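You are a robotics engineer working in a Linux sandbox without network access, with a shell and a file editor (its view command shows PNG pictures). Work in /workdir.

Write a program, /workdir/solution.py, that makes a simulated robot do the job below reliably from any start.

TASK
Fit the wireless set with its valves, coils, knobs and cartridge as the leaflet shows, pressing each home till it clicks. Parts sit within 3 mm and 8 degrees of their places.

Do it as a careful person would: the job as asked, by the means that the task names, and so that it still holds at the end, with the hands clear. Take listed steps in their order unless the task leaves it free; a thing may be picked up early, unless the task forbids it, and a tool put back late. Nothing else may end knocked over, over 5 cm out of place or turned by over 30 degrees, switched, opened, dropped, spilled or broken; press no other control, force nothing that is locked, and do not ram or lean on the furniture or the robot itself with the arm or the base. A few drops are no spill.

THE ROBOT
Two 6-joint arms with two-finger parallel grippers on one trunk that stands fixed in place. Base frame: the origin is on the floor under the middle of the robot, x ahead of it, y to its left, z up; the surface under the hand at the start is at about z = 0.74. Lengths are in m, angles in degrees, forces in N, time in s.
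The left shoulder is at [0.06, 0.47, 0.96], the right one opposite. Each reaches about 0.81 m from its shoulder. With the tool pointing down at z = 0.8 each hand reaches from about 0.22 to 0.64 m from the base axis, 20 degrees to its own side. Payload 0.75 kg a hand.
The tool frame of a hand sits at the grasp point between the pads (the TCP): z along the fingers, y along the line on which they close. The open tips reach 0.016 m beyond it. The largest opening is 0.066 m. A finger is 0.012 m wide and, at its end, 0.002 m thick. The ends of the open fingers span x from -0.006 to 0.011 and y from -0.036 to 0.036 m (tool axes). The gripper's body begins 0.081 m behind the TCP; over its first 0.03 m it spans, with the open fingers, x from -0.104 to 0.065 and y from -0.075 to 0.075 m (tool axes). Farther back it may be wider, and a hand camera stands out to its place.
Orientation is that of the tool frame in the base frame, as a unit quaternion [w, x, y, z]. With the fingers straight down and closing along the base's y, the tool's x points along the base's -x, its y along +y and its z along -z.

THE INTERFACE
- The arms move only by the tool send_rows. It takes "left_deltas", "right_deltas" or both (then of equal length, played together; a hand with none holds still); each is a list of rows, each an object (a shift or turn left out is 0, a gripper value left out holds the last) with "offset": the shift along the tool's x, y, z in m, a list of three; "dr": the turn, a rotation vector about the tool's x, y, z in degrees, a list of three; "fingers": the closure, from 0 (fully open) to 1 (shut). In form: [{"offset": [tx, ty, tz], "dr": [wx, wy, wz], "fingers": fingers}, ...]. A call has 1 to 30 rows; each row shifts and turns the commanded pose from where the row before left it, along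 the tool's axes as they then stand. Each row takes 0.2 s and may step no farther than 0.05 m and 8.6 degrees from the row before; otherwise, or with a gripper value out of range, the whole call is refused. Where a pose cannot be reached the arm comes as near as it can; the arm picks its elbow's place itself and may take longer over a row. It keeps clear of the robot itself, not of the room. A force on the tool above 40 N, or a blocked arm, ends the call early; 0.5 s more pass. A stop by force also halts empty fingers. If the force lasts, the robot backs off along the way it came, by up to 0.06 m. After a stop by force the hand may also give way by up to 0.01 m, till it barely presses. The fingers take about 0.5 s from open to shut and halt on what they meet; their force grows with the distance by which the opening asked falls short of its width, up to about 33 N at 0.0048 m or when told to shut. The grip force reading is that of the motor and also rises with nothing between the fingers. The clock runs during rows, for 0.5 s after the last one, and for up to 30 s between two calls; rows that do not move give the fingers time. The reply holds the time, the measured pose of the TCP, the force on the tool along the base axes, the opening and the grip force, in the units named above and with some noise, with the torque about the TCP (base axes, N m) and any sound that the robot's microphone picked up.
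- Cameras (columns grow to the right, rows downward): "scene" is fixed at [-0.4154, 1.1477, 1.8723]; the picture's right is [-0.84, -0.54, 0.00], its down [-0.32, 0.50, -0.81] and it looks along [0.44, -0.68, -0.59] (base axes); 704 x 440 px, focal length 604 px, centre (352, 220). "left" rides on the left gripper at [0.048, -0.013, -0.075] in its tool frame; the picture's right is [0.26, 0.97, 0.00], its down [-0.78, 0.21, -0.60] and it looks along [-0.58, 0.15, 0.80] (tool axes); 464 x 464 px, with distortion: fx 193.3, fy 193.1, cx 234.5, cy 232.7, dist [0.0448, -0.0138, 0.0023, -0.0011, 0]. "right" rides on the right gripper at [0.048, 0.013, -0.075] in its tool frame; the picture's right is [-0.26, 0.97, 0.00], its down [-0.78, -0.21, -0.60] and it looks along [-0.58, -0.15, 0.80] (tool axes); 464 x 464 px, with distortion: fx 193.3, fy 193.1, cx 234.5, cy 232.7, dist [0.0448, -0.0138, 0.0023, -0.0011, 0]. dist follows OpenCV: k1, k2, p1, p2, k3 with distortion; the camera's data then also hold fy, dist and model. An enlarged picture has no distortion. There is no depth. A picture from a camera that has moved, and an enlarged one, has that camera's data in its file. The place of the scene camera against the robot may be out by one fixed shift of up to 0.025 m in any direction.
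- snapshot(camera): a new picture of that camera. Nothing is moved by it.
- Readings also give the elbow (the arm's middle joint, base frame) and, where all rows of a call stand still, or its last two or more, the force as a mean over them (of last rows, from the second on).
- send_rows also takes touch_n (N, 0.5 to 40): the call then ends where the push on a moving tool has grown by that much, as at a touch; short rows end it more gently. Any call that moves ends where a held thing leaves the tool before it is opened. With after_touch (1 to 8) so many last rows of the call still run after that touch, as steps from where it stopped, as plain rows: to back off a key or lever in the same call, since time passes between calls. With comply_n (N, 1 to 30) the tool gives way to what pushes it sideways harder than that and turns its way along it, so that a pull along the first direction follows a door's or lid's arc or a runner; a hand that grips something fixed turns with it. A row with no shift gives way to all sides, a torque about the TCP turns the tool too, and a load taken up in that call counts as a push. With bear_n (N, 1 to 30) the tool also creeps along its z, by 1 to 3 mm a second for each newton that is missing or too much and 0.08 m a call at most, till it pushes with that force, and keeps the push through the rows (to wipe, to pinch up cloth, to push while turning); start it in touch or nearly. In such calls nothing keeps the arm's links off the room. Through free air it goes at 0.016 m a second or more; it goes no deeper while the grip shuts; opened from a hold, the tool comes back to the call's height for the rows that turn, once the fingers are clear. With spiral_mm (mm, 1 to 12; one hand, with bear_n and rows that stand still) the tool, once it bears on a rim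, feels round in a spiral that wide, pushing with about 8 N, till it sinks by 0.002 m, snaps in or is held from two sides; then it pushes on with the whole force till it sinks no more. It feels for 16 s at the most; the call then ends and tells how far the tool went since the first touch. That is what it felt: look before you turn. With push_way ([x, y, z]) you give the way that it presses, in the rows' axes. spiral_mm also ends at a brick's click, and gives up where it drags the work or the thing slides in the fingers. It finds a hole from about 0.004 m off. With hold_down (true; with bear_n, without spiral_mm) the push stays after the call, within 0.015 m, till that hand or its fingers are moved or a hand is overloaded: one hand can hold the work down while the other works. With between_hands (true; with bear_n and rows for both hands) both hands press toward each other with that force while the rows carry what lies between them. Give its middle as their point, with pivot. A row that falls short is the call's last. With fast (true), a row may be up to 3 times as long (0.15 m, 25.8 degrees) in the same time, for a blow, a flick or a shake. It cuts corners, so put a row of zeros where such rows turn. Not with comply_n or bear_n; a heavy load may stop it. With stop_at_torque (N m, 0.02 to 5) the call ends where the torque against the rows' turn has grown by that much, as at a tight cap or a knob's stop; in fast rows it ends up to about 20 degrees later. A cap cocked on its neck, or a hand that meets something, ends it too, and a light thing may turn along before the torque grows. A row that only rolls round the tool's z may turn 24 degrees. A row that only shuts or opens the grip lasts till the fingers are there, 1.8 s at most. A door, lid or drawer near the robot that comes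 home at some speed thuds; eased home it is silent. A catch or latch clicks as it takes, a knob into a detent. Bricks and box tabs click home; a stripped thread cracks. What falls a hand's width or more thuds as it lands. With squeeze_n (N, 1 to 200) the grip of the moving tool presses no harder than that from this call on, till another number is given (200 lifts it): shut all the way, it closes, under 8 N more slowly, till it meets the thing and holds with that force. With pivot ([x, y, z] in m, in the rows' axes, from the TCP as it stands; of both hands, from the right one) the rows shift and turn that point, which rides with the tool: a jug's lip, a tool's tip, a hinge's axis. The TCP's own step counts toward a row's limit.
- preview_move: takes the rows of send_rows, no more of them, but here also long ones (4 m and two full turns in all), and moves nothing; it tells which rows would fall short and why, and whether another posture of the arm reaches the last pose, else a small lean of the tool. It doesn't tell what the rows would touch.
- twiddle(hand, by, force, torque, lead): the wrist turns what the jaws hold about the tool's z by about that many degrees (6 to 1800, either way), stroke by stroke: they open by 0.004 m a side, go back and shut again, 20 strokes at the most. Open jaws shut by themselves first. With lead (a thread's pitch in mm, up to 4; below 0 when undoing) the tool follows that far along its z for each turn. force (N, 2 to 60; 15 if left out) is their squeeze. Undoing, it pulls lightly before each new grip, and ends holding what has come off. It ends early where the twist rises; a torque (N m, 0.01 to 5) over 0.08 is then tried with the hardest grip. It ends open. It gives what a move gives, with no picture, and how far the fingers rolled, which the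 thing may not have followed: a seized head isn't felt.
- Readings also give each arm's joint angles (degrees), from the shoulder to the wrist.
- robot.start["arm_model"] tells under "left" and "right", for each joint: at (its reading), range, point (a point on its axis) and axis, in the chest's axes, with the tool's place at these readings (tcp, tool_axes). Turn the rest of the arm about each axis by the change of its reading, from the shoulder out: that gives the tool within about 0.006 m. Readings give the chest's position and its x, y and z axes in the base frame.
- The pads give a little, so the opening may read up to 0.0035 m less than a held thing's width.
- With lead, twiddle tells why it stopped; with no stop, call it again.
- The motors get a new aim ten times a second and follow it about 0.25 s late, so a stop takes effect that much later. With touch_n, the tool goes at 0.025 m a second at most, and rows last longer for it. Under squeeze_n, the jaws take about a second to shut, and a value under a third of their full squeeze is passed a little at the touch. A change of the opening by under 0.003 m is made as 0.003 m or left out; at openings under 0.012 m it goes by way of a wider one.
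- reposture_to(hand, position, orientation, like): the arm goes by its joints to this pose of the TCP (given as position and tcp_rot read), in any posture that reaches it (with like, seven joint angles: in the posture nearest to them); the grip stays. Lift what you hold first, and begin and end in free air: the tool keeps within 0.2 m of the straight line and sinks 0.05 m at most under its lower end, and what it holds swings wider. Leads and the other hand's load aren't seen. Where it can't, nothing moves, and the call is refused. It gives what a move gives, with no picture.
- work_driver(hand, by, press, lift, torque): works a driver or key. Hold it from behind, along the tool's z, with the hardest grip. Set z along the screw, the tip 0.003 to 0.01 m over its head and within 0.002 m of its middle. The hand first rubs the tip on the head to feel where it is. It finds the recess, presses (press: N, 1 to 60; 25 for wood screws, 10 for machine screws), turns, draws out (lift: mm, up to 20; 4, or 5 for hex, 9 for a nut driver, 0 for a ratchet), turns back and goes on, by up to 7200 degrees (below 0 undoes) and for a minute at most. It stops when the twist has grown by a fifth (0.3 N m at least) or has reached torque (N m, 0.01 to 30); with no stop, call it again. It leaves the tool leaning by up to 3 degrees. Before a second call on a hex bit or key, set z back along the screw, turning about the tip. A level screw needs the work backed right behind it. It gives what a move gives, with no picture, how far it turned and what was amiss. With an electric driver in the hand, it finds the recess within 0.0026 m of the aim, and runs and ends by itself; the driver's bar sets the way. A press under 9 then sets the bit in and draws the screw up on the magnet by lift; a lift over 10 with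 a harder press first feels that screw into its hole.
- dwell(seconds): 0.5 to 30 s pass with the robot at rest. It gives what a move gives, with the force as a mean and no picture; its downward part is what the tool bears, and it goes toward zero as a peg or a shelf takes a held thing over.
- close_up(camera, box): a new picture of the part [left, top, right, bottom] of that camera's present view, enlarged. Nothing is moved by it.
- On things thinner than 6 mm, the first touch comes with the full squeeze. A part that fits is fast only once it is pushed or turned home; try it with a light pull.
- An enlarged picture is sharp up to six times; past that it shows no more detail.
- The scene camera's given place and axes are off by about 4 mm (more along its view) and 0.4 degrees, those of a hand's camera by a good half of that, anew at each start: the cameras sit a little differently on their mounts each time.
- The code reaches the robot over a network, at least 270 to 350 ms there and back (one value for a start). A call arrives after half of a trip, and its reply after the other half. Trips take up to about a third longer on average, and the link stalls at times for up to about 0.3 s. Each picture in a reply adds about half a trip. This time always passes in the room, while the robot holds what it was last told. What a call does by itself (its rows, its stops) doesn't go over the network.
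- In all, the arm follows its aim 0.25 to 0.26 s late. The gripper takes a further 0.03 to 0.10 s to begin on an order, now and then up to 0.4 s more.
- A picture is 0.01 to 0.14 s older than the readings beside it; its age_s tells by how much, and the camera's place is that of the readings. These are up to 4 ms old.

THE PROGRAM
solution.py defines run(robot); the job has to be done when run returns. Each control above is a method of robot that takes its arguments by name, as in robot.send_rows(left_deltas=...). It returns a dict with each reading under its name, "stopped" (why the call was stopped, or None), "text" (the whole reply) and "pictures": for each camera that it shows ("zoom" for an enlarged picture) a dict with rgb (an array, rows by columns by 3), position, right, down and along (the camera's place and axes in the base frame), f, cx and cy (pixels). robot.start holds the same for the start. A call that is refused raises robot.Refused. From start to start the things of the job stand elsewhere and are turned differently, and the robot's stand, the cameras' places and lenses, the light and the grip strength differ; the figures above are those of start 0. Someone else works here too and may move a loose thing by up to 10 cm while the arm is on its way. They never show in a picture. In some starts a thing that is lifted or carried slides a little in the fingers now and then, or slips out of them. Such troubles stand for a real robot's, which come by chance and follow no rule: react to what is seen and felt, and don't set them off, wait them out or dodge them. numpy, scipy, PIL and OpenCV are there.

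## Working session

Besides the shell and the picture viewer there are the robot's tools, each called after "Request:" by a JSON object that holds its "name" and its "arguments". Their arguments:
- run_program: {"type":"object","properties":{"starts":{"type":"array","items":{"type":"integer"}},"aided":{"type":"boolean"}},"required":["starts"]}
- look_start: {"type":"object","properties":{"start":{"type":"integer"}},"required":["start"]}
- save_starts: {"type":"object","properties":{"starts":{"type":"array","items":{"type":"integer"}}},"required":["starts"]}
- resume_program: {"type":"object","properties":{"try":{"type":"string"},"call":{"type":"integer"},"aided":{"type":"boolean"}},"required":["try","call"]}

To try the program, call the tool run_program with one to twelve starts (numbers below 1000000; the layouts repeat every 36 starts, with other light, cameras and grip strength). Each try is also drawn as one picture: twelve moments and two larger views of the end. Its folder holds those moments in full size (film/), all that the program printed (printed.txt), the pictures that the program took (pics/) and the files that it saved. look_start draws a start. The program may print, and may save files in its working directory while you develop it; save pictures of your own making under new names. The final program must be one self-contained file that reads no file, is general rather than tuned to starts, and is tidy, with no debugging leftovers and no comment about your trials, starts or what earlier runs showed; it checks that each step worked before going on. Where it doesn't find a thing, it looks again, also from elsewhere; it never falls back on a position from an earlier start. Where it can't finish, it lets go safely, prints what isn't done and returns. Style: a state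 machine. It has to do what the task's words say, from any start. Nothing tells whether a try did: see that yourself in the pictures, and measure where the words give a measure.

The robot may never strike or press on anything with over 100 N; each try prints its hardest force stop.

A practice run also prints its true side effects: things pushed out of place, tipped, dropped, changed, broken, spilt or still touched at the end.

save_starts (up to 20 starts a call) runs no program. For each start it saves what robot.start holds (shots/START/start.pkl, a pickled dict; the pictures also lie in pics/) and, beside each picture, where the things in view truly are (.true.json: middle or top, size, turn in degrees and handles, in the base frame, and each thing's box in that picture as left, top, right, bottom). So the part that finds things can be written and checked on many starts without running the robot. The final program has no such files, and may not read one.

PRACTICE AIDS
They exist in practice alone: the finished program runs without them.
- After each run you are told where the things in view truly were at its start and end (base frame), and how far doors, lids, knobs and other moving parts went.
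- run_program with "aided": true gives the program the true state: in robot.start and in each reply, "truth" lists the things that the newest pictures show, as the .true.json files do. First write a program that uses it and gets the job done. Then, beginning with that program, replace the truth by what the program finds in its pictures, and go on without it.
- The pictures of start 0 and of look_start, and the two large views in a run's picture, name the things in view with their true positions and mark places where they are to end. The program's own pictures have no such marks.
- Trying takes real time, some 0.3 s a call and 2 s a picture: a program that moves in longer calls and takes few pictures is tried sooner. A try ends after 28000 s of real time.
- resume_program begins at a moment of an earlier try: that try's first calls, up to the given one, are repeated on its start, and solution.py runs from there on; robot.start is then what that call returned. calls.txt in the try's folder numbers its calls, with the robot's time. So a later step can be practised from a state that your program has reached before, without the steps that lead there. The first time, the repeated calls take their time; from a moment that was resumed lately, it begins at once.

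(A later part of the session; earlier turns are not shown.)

View /workdir/v/m.png

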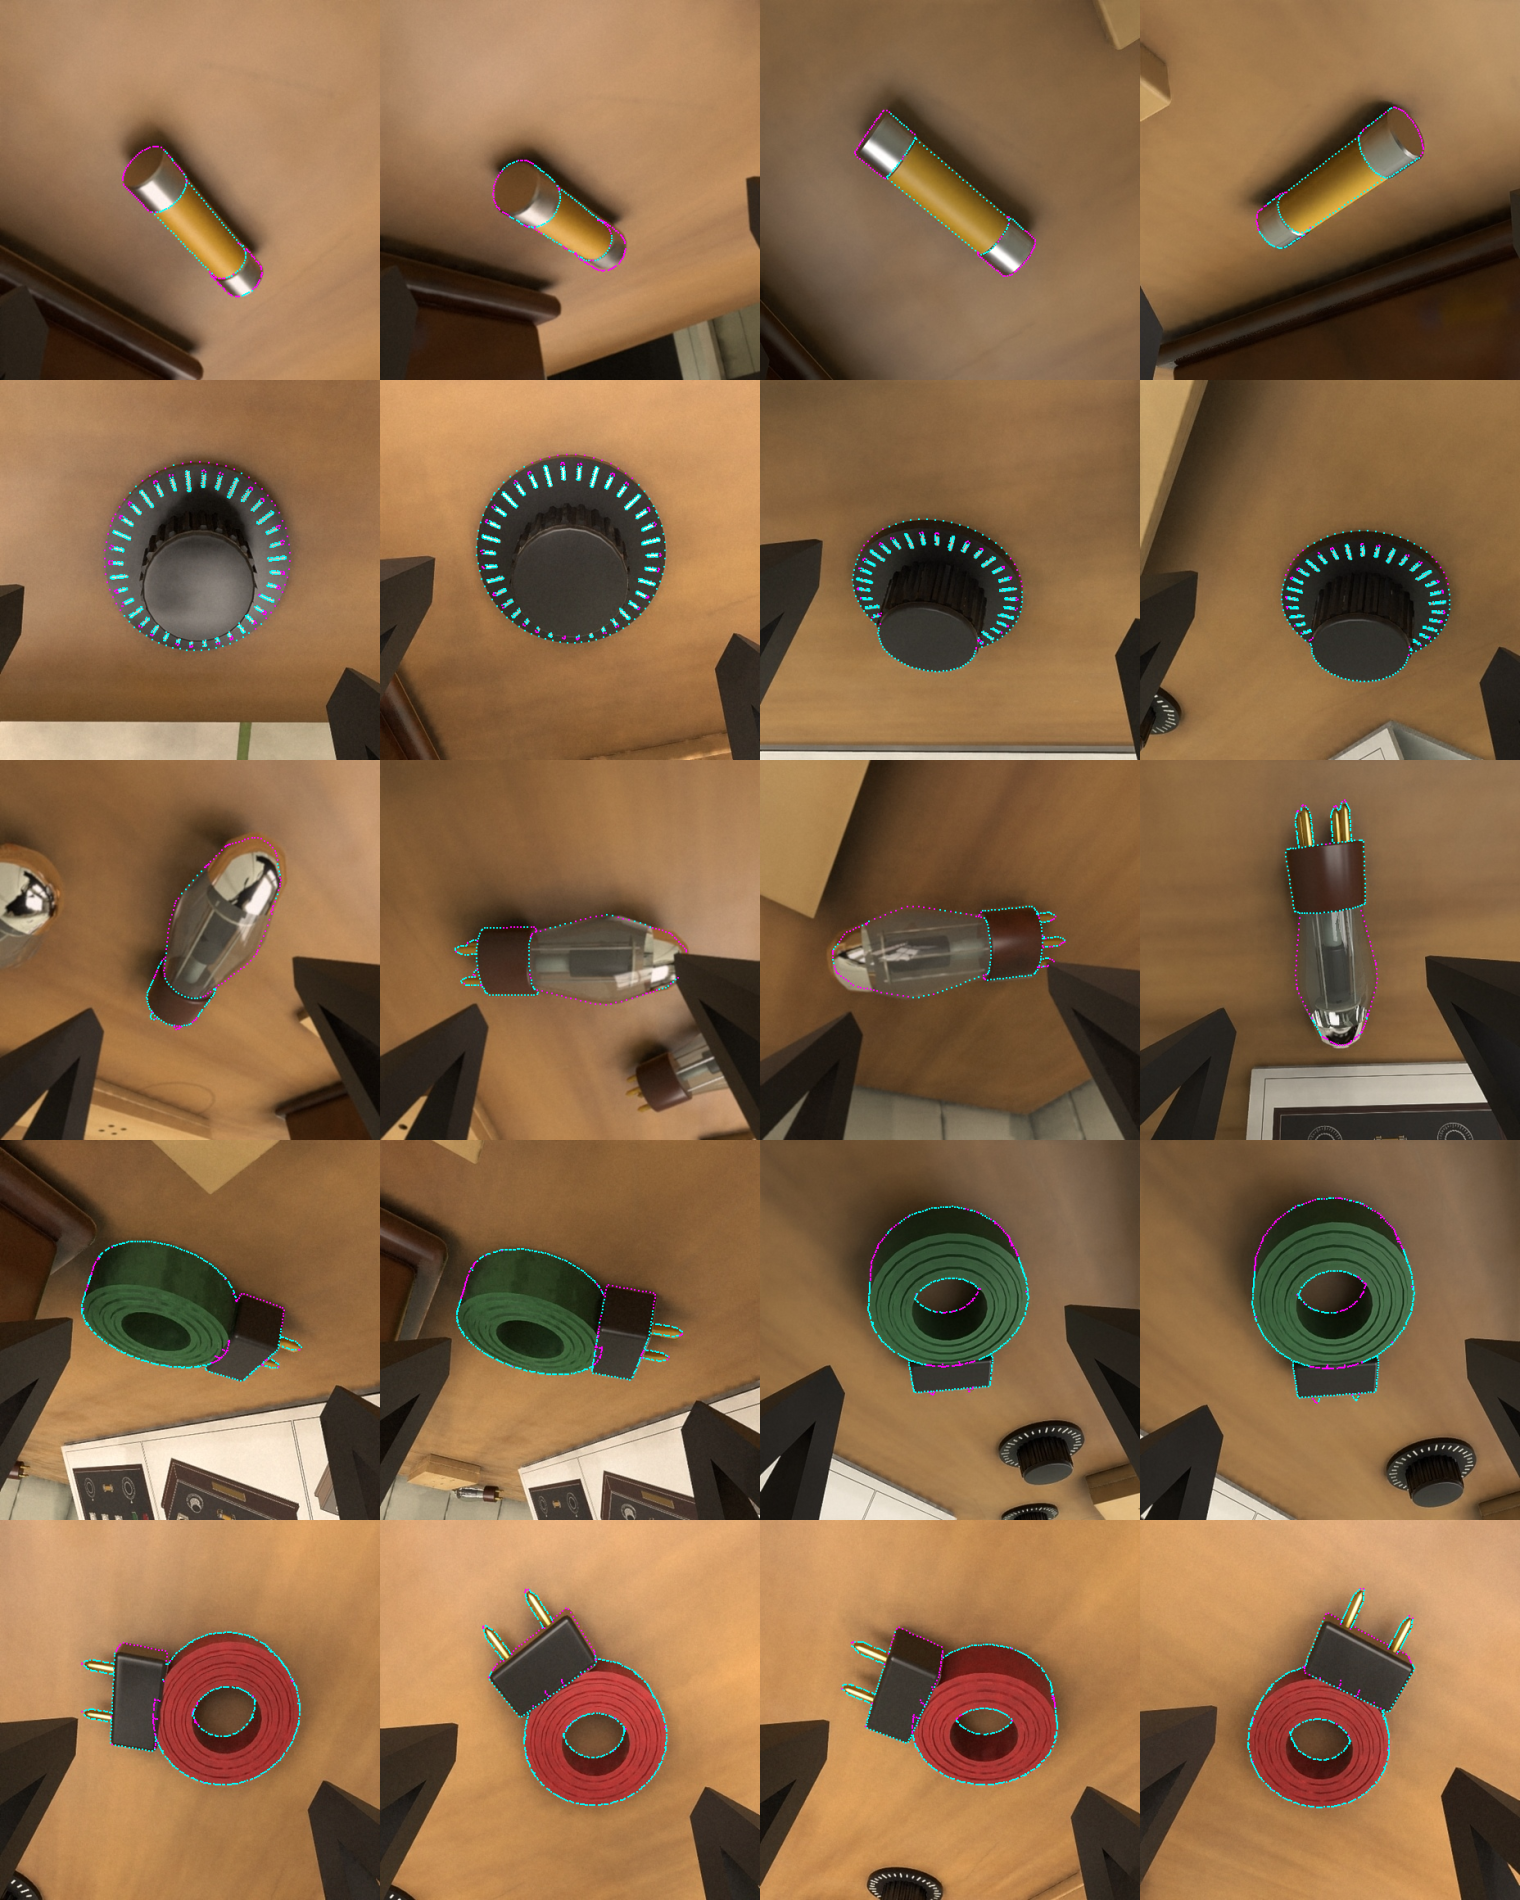

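```bash
cd /workdir && wc -l src/*.py && cat build.sh && ls
```

```text
   126 src/a_geom.py
   280 src/b_shapes.py
   234 src/c_models.py
   224 src/d_arm.py
    54 src/dev0.py
    20 src/dev1.py
    17 src/e1.py
    30 src/e10.py
    10 src/e11.py
    21 src/e12.py
    19 src/e13.py
    37 src/e2.py
    10 src/e3.py
    27 src/e4.py
    16 src/e5.py
    28 src/e6.py
    11 src/e7.py
    14 src/e8.py
    18 src/e9.py
    56 src/e_find.py
   191 src/e_scene.py
   211 src/f_plan.py
   345 src/g_job.py
    27 src/kin.py
    52 src/zdev.py
  2078 total
#!/bin/bash
# build.sh [final]
cd /workdir; cat src/[a-h]_*.py > solution.py; [ "$1" = final ] || cat src/zdev.py >> solution.py; python3 -c "import ast;ast.parse(open('solution.py').read())"
armcal.py
ba.py
build.sh
cal3.pkl
clipcal.py
coilcal.py
devlib.py
lay.py
mont.py
ortho.py
partcal.py
partcal2.py
pics
plantest.py
runs
setcal.py
setcal2.py
setcal3.py
setcal4.py
shots
solution.py
src
start0
surv.py
sysid.py
t.py
v
```

```bash
cd /workdir && cat src/a_geom.py src/b_shapes.py
```

```text
import cv2
import numpy as np
from scipy import ndimage
from scipy.optimize import least_squares
from scipy.spatial import ConvexHull
from scipy.spatial.transform import Rotation

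MM = 0.001
DEG = np.pi / 180
TABLE_Z = 0.74
UP = np.array([0.0, 0.0, 1.0])


# ---------------------------------------------------------------- poses

def rot(axis, angle):
    """Turn(s) about the x, y or z axis (0, 1, 2)."""
    angle = np.asarray(angle, float)
    i, j = (axis + 1) % 3, (axis + 2) % 3
    R = np.zeros(angle.shape + (3, 3))
    R[..., axis, axis] = 1
    R[..., i, i] = R[..., j, j] = np.cos(angle)
    R[..., j, i] = np.sin(angle)
    R[..., i, j] = -np.sin(angle)
    return R


def pose(R=np.eye(3), p=(0, 0, 0)):
    R, p = np.asarray(R, float), np.asarray(p, float)
    T = np.zeros(np.broadcast_shapes(R.shape[:-2], p.shape[:-1]) + (4, 4))
    T[..., :3, :3], T[..., :3, 3], T[..., 3, 3] = R, p, 1
    return T


def shift(x=0.0, y=0.0, z=0.0):
    return pose(p=(x, y, z))


def moved(T, by):
    """The pose shifted along the axes it is given in."""
    return pose(T[..., :3, :3], T[..., :3, 3] + by)


def inverse(T):
    R = np.swapaxes(T[..., :3, :3], -1, -2)
    return pose(R, -(R @ T[..., :3, 3:])[..., 0])


def apply(T, points):
    return np.asarray(points, float) @ np.swapaxes(T[..., :3, :3], -1, -2) + (
        T[..., None, :3, 3] if np.ndim(points) > 1 else T[..., :3, 3])


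def from_step(step):
    """Pose from six numbers: a shift and a rotation vector."""
    return pose(Rotation.from_rotvec(step[..., 3:]).as_matrix(), step[..., :3])


def to_step(T):
    return np.concatenate([T[..., :3, 3], Rotation.from_matrix(T[..., :3, :3]).as_rotvec()], -1)


def between(A, B, parts):
    """Poses on the straight way from A to B, at the given fractions."""
    return A @ from_step(np.outer(parts, to_step(inverse(A) @ B)))


def norm(v):
    return np.linalg.norm(v, axis=-1)


def unit(v):
    return v / np.maximum(norm(v), 1e-12)[..., None]


def heading(v):
    return np.arctan2(v[..., 1], v[..., 0])


def wrap(angle, period=2 * np.pi):
    return (angle + period / 2) % period - period / 2


# ---------------------------------------------------------------- kinematics

UPPER_ARM = np.array([0.05955, 0.0, 0.3])
FOREARM, HAND = 0.3, 0.1997
LINK_TO_TOOL = np.array([[0.0, 0, 1], [0, 1, 0], [-1, 0, 0]])
Q_LOW = np.array([-150, -95, 24, -168, 12, -168]) * DEG
Q_HIGH = np.array([150, 67, 170, 168, 118, 168]) * DEG


def links(shoulder, q):
    """Tool pose, elbow, wrist and the six joint axes for joint angles q."""
    R, axes = np.eye(3), []
    for n, (axis, zero) in enumerate(zip((2, 1, 1, 0, 1, 0), (0, 0, -np.pi / 2, 0, 0, 0))):
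        R = R @ rot(axis, q[..., n] + zero)
        axes.append(R[..., axis])
        if n == 1:
            elbow = shoulder + R @ UPPER_ARM
    wrist = elbow + FOREARM * axes[3]
    return pose(R @ LINK_TO_TOOL, wrist + HAND * axes[5]), elbow, wrist, np.stack(axes, -2)


def forward(shoulder, q):
    return links(shoulder, q)[0]


def solve(shoulder, T):
    """Joint angles (elbow up, wrist bent forward) for tool poses; NaN where out of reach."""
    w = T[..., :3, 3] - HAND * T[..., :3, 2] - shoulder
    upper, kink = norm(UPPER_ARM), np.arctan2(UPPER_ARM[0], UPPER_ARM[2])
    with np.errstate(invalid="ignore"):
        bend = np.arccos((norm(w) ** 2 - upper ** 2 - FOREARM ** 2) / (2 * upper * FOREARM))
    q0, q2 = heading(w), bend + kink
    q1 = (np.arctan2(norm(w[..., :2]), w[..., 2]) - kink
          - np.arctan2(FOREARM * np.sin(bend), upper + FOREARM * np.cos(bend)))
    M = np.swapaxes(rot(2, q0) @ rot(1, q1 + q2 - np.pi / 2), -1, -2) @ T[..., :3, :3] @ LINK_TO_TOOL.T
    return np.stack([q0, q1, q2, np.arctan2(M[..., 1, 0], -M[..., 2, 0]),
                     np.arccos(np.clip(M[..., 0, 0], -1, 1)), np.arctan2(M[..., 0, 1], M[..., 0, 2])], -1)


def joint_margin(q):
    """Angle to the nearest joint limit; negative beyond a limit or out of reach."""
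    return np.nan_to_num(np.minimum(q - Q_LOW, Q_HIGH - q).min(-1), nan=-1.0)


# ---------------------------------------------------------------- shapes and their outlines

def tone(rgb):
    """Colours on a log scale, where light and colour cast only add a constant."""
    return np.log(np.asarray(rgb, np.float32) + 12)


WOOD, PINE, PANEL = tone((170, 122, 72)), tone((225, 185, 115)), tone((78, 76, 70))
IVORY, HOLE, BLACK = tone((220, 214, 192)), tone((30, 27, 22)), tone((50, 48, 45))
RED, GREEN, YELLOW = tone((180, 55, 55)), tone((66, 120, 66)), tone((190, 140, 38))
BRASS, STEEL = tone((200, 158, 45)), tone((135, 130, 120))
BROWN, GLASS = tone((92, 52, 38)), tone((112, 102, 86))


def hue(tones):
    """Red against green, green against blue, and brightness."""
    return tones @ np.array([[1, -1, 0], [0, 1, -1], [1 / 3] * 3], np.float32).T


CLASSES = {"wood": (WOOD, 0.07, 0.12, 0.3), "pine": (PINE, 0.05, 0.1, 0.2), "red": (RED, 0.25, 0.15, 0.5),
           "green": (GREEN, 0.2, 0.2, 0.5), "yellow": (YELLOW, 0.12, 0.25, 0.5), "brown": (BROWN, 0.15, 0.12, 0.35),
           "grey": (PANEL, 0.09, 0.12, 0.45), "white": (IVORY, 0.09, 0.12, 0.3)}


def box(x, y, z):
    return np.array([(a, b, c) for a in x for b in y for c in z], float)


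def lathe(profile, at=(0, 0), sides=24, axis=2):
    """Points of a turned solid; the profile lists (radius, height)."""
    a = (np.arange(sides) + 0.5) * 2 * np.pi / sides
    points = np.concatenate([np.stack([at[0] + r * np.cos(a), at[1] + r * np.sin(a), 0 * a + h], 1)
                             for r, h in profile])
    return np.roll(points, axis + 1, 1)


def decal(outline, z):
    return np.array([(x, y, z + dz) for x, y in outline for dz in (0.0, 0.03)])


def dot(at, radius, z):
    return lathe([(radius, z), (radius, z + 0.03)], at, 16)


class Shape:
    """A rigid thing made of convex solids, each given as (points in mm, colour, weight of its outline)."""

    def __init__(self, solids):
        planes, rows = [], []
        for index, (points, _, weight) in enumerate(solids):
            points = np.asarray(points, float) * MM
            hull = ConvexHull(points)
            planes.append(np.unique(hull.equations.round(7), axis=0))
            pitch = np.clip(norm(np.ptp(points, axis=0)) / 30, 0.6 * MM, 4 * MM)
            for face, corners in enumerate(hull.simplices if weight else []):
                for k, other in enumerate(hull.neighbors[face]):
                    n1, n2 = hull.equations[face, :3], hull.equations[other, :3]
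                    a, b = points[np.delete(corners, k)]
                    length = norm(b - a)
                    if other > face and n1 @ n2 < 0.9999 and length > 0.1 * MM:
                        count = int(np.ceil(length / pitch))
                        rows += [np.r_[a + (b - a) * (i + 0.5) / count, (b - a) / count, n1, n2, index, weight]
                                 for i in range(count)]
        self.planes = np.concatenate(planes).astype(np.float32)
        self.first_plane = np.cumsum([0] + [len(p) for p in planes[:-1]])
        self.colours = np.array([colour for _, colour, _ in solids])
        self.corners = np.concatenate([points for points, _, _ in solids]) * MM
        rows = np.array(rows).reshape(-1, 14)
        self.points, self.spans, self.face_a, self.face_b = np.split(rows[:, :12], 4, 1)
        self.owner, self.weights = rows[:, 12].astype(int), rows[:, 13]

    def outline(self, eye):
        """Which edge samples lie on the silhouette of their solid."""
        sight = eye - self.points
        return np.flatnonzero(np.sum(sight * self.face_a, 1) * np.sum(sight * self.face_b, 1) < 0)

    def first_hit(self, eye, targets):
        """For rays from eye: the fraction of the way to each target where they meet a solid, and its colour."""
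        outside = (self.planes[:, :3] @ eye + self.planes[:, 3]).astype(np.float32)
        slope = (targets - eye).astype(np.float32) @ self.planes[:, :3].T
        slope[np.abs(slope) < 1e-9] = 1e-9
        t = -outside / slope
        enter = np.maximum.reduceat(np.where(slope < 0, t, 0), self.first_plane, 1)
        leave = np.minimum.reduceat(np.where(slope > 0, t, np.inf), self.first_plane, 1)
        enter[enter >= leave] = np.inf
        return enter.min(1), self.colours[enter.argmin(1)]


class View:
    """A picture without distortion and the pose T of its camera (x right, y down, z ahead)."""

    def __init__(self, picture):
        self.rgb = np.asarray(picture["rgb"])
        self.f, self.centre = picture["f"], np.array([picture["cx"], picture["cy"]]) - 0.5
        axes = np.array([picture["right"], picture["down"], picture["along"]]).T
        self.T = pose(Rotation.from_matrix(axes).as_matrix(), picture["position"])
        self.size = np.array(self.rgb.shape[1::-1])
        self.layers = {}

    def tones(self, blur):
        if blur not in self.layers:
            self.layers[blur] = tone(cv2.GaussianBlur(self.rgb.astype(np.float32), (0, 0), blur))
        return self.layers[blur]

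    def likeness(self, names):
        """For each pixel, how surely it has one of these colours; the table top sets the white balance."""
        if "classes" not in self.layers:
            hues = hue(self.tones(0.7))
            cast = hues[::4, ::4].reshape(-1, 3) - hue(WOOD)
            wooden = np.all(np.abs(cast) < (0.15, 0.2, 0.6), 1)
            hues = hues - (np.median(cast[wooden], 0) if wooden.mean() > 0.05 else 0)
            odds = {name: np.exp(-0.5 * np.sum(((hues - hue(colour)) / np.float32(spread)) ** 2, -1))
                    for name, (colour, *spread) in CLASSES.items()}
            total = sum(odds.values()) + 0.003
            self.layers["classes"] = {name: layer / total for name, layer in odds.items()}
        return sum(self.layers["classes"][name] for name in names.split())

    def covered(self, others):
        """The pixels that these shapes take up."""
        grid = np.stack(np.meshgrid(*(np.arange(1.5, n, 4) for n in self.size)), -1)
        far = self.T[:3, 3] + self.rays(grid.reshape(-1, 2))
        hit = np.zeros(len(far), bool)
        for shape, T in others:
            hit |= shape.first_hit(apply(inverse(T), self.T[:3, 3]), apply(inverse(T), far))[0] < np.inf
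        return cv2.resize(ndimage.binary_dilation(hit.reshape(grid.shape[:2])).astype(np.uint8), tuple(self.size)) > 0

    def read_off(self, layer, points):
        """The layer's values where these points are seen; NaN outside the picture."""
        seen = apply(inverse(self.T), points.reshape(-1, 3))
        pixels = np.rint(self.pixels(seen))
        inside = self.holds(pixels) & (seen[:, 2] > 0.02)
        column, row = (pixels * inside[:, None]).astype(int).T
        return np.where(inside, layer[row, column], np.nan).reshape(points.shape[:-1])

    def pixels(self, points):
        """Pixels of points in the camera's frame."""
        return self.centre + self.f * points[..., :2] / np.maximum(points[..., 2:], 1e-3)

    def project(self, points):
        return self.pixels(apply(inverse(self.T), points))

    def rays(self, pixels):
        flat = (np.asarray(pixels, float) - self.centre) / self.f
        return np.concatenate([flat, np.ones(flat.shape[:-1] + (1,))], -1) @ self.T[:3, :3].T

    def holds(self, pixels, border=0):
        return np.all((pixels >= border) & (pixels <= self.size - 1 - border), -1)

    def sample(self, pixels, blur):
        grid = pixels.reshape(len(pixels), -1, 2).astype(np.float32)
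        values = cv2.remap(self.tones(blur), grid, None, cv2.INTER_LINEAR, borderMode=cv2.BORDER_REPLICATE)
        return values.reshape(pixels.shape[:-1] + (3,))


class Edges:
    """The outline of a shape as a view should show it, with the contrast expected across each sample."""

    def __init__(self, view, shape, T, others=(), spacing=2.5):
        to_camera = inverse(view.T) @ T
        eye = inverse(to_camera)[:3, 3]
        keep = shape.outline(eye)
        seen = apply(to_camera, shape.points[keep])
        keep = keep[(seen[:, 2] > 0.02) & view.holds(view.pixels(seen), 3)]
        points, spans = shape.points[keep], shape.spans[keep]
        length = norm(view.pixels(apply(to_camera, points + spans / 2))
                      - view.pixels(apply(to_camera, points - spans / 2)))
        spaced = np.diff(np.floor(np.cumsum(np.minimum(length / spacing, 1))), prepend=0) > 0
        keep, points, spans = keep[spaced], points[spaced], spans[spaced]
        out = unit(np.cross(points - eye, spans))
        out *= np.sign(np.sum(out * (shape.face_a[keep] + shape.face_b[keep]), 1))[:, None]
        beside = apply(T, points + out * (1.5 * norm(points - eye) / view.f)[:, None])
        depth, behind = np.full(len(keep), np.inf), np.tile(WOOD, (len(keep), 1))
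        for other, where in [(shape, T), *others] if len(keep) else []:
            back = inverse(where)
            hit, colour = other.first_hit(apply(back, view.T[:3, 3]), apply(back, beside))
            behind[hit < depth], depth = colour[hit < depth], np.minimum(hit, depth)
        contrast = shape.colours[shape.owner[keep]] - behind
        light = contrast.mean(1, keepdims=True)
        probe = contrast - light + 0.12 * light
        strength = np.sum(probe * contrast, 1)
        good = (depth > 1 - 8 / view.f) & (strength > 0.03)
        self.view, self.points, self.owner = view, points[good], shape.owner[keep][good]
        self.probe = (probe / np.maximum(strength, 0.03)[:, None])[good].astype(np.float32)
        self.weights = (shape.weights[keep] * np.clip(length[spaced] / spacing, 1, 3))[good]
        self.pixels_per_metre = view.f / np.median(norm(self.points - eye)) if good.any() else 0.0
        here = self.pixels(T)
        self.along = unit(view.pixels(apply(to_camera, self.points + 0.1 * spans[good])) - here)
        self.normals = self.along[:, ::-1] * (1, -1)
        outward = view.pixels(apply(to_camera, self.points + 1e-4 * out[good])) - here
        self.normals *= np.sign(np.sum(self.normals * outward, 1))[:, None]

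    def thin_out(self, count):
        every = 1 + len(self.points) // count
        for name in ("points", "owner", "probe", "weights", "along", "normals"):
            setattr(self, name, getattr(self, name)[::every])

    def pixels(self, T):
        return self.view.pixels(apply(inverse(self.view.T) @ T, self.points))

    def agreement(self, pixels, blur):
        """How much of the expected contrast is there (0 to 1), for sets of pixels of the samples."""
        reach = 1.5 * blur * self.normals
        step = self.view.sample(pixels - reach, blur) - self.view.sample(pixels + reach, blur)
        return np.clip(np.sum(step * self.probe, -1) / 0.6, -0.3, 1)

    def search(self, T, reach):
        """The best edge within reach (pixels) across each sample, and how sure it is."""
        blur = 0.7 if reach < 7 else 1.4
        offsets = blur * np.arange(-np.ceil(reach / blur) - 2, np.ceil(reach / blur) + 3)
        start = self.pixels(T)
        grid = start[:, None] + offsets[None, :, None] * self.normals[:, None]
        colours = sum(self.view.sample(grid + side * self.along[:, None], blur) for side in (-1.2, 0, 1.2)) / 3
        level = np.einsum("nkc,nc->nk", colours, self.probe)
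        fall = (level[:, :-2] - level[:, 2:]) * 1.6
        peak = (fall[:, 1:-1] >= fall[:, :-2]) & (fall[:, 1:-1] >= fall[:, 2:])
        merit = np.minimum(fall[:, 1:-1], 1) * peak * np.exp(-0.5 * (offsets[2:-2] / (0.8 * reach)) ** 2)
        best, rows = merit.argmax(1) + 1, np.arange(len(start))
        sure = np.clip((fall[rows, best] - 0.12) / 0.3, 0, 1) * peak[rows, best - 1]
        near = np.exp(colours[rows[:, None], np.clip(best[:, None] + np.arange(-2, 5), 0, len(offsets) - 1)])
        drop = np.einsum("nkc,nc->nk", near[:, :-1] - near[:, 1:], self.probe / near.mean(1))
        drop = np.clip(drop - 0.35 * drop.max(1, keepdims=True), 1e-6, None)
        offset = offsets[best + 1] + blur * drop @ np.arange(-2.5, 3) / drop.sum(1)
        return start + offset[:, None] * self.normals, sure


class Fit:
    """A shape's pose, fitted to its outline in views.

    spread is the doubt of the guess along and about the axes of frame, the shape's own by default.
    """

    def __init__(self, views, shape, guess, spread, others=(), reach=4 * MM, frame=None, start=None):
        frame = guess if frame is None else frame
        local, prior = inverse(frame) @ guess, np.diag(1 / np.asarray(spread, float) ** 2)
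        self.T = guess if start is None else start
        self.count, self.support, self.edges, self.stiffness = 0, 0.0, [], prior
        state = to_step(inverse(frame) @ self.T @ inverse(local))
        for narrowing in (1, 0.6, 0.3, 0.15, 0):
            self.edges = [e for e in (Edges(v, shape, self.T, others) for v in views) if len(e.points) > 3]
            if not self.edges:
                return
            reaches = [max(2.5, narrowing * reach * e.pixels_per_metre) for e in self.edges]
            found = [e.search(self.T, r) for e, r in zip(self.edges, reaches)]
            sure, weights = np.concatenate([s for _, s in found]), np.concatenate([e.weights for e in self.edges])
            scale = np.concatenate([np.full(len(e.points), r) for e, r in zip(self.edges, reaches)])
            for tight in (0.6, 0.35, 0.2, 0.2):
                trials = frame @ from_step(state + np.vstack([np.zeros(6), 1e-5 * np.eye(6)])) @ local
                misses = np.concatenate([np.sum((e.pixels(trials) - at) * e.normals, -1)
                                         for e, (at, _) in zip(self.edges, found)], 1)
                miss, slope = misses[0], (misses[1:] - misses[0]) / 1e-5
                width = np.maximum(0.7, tight * scale)
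                trust = sure * weights / (1 + (miss / width) ** 2) ** 2 / (3 * width) ** 2
                self.stiffness = (slope * trust) @ slope.T + prior
                state = state - np.linalg.solve(self.stiffness, (slope * trust) @ miss + prior @ state)
            self.T = frame @ from_step(state) @ local
        self.met = (sure > 0.3) & (np.abs(miss) < 1.5)
        self.owner = np.concatenate([e.owner for e in self.edges])
        self.count, self.support = int(self.met.sum()), float(np.average(self.met, weights=weights))

    def support_of(self, solids):
        """The share of these solids' outline that was found, and how many samples of it were in view."""
        chosen = np.isin(self.owner, solids) if self.edges else np.zeros(0, bool)
        return (float(self.met[chosen].mean()) if chosen.any() else 0.0), int(chosen.sum())


def seek(view, shape, guess, spread, others, frame):
    """The pose near the guess at which the outline agrees best, by a random search that narrows step by step."""
    random, local, best = np.random.default_rng(0), inverse(frame) @ guess, np.zeros((1, 6))
    edges, score = Edges(view, shape, guess, others, spacing=3), np.zeros(1)
    edges.thin_out(160)
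    if len(edges.points) < 8:
        return guess, 0.0
    for scale, count in ((1, 2000), (0.5, 1000), (0.3, 700), (0.17, 500), (0.1, 500)):
        trials = best[random.integers(len(best), size=count)] + random.normal(size=(count, 6)) * spread * scale
        pixels = edges.pixels(frame @ from_step(trials) @ local)
        blur = float(np.clip(np.round(0.25 * scale * max(spread[:3]) * edges.pixels_per_metre), 1, 8))
        score = np.average(edges.agreement(pixels, blur), 1, edges.weights) - 0.004 * norm(trials / spread) ** 2
        best = trials[np.argsort(-score)[:int(25 * scale) + 2]]
    return frame @ from_step(best[0]) @ local, float(score.max())
```

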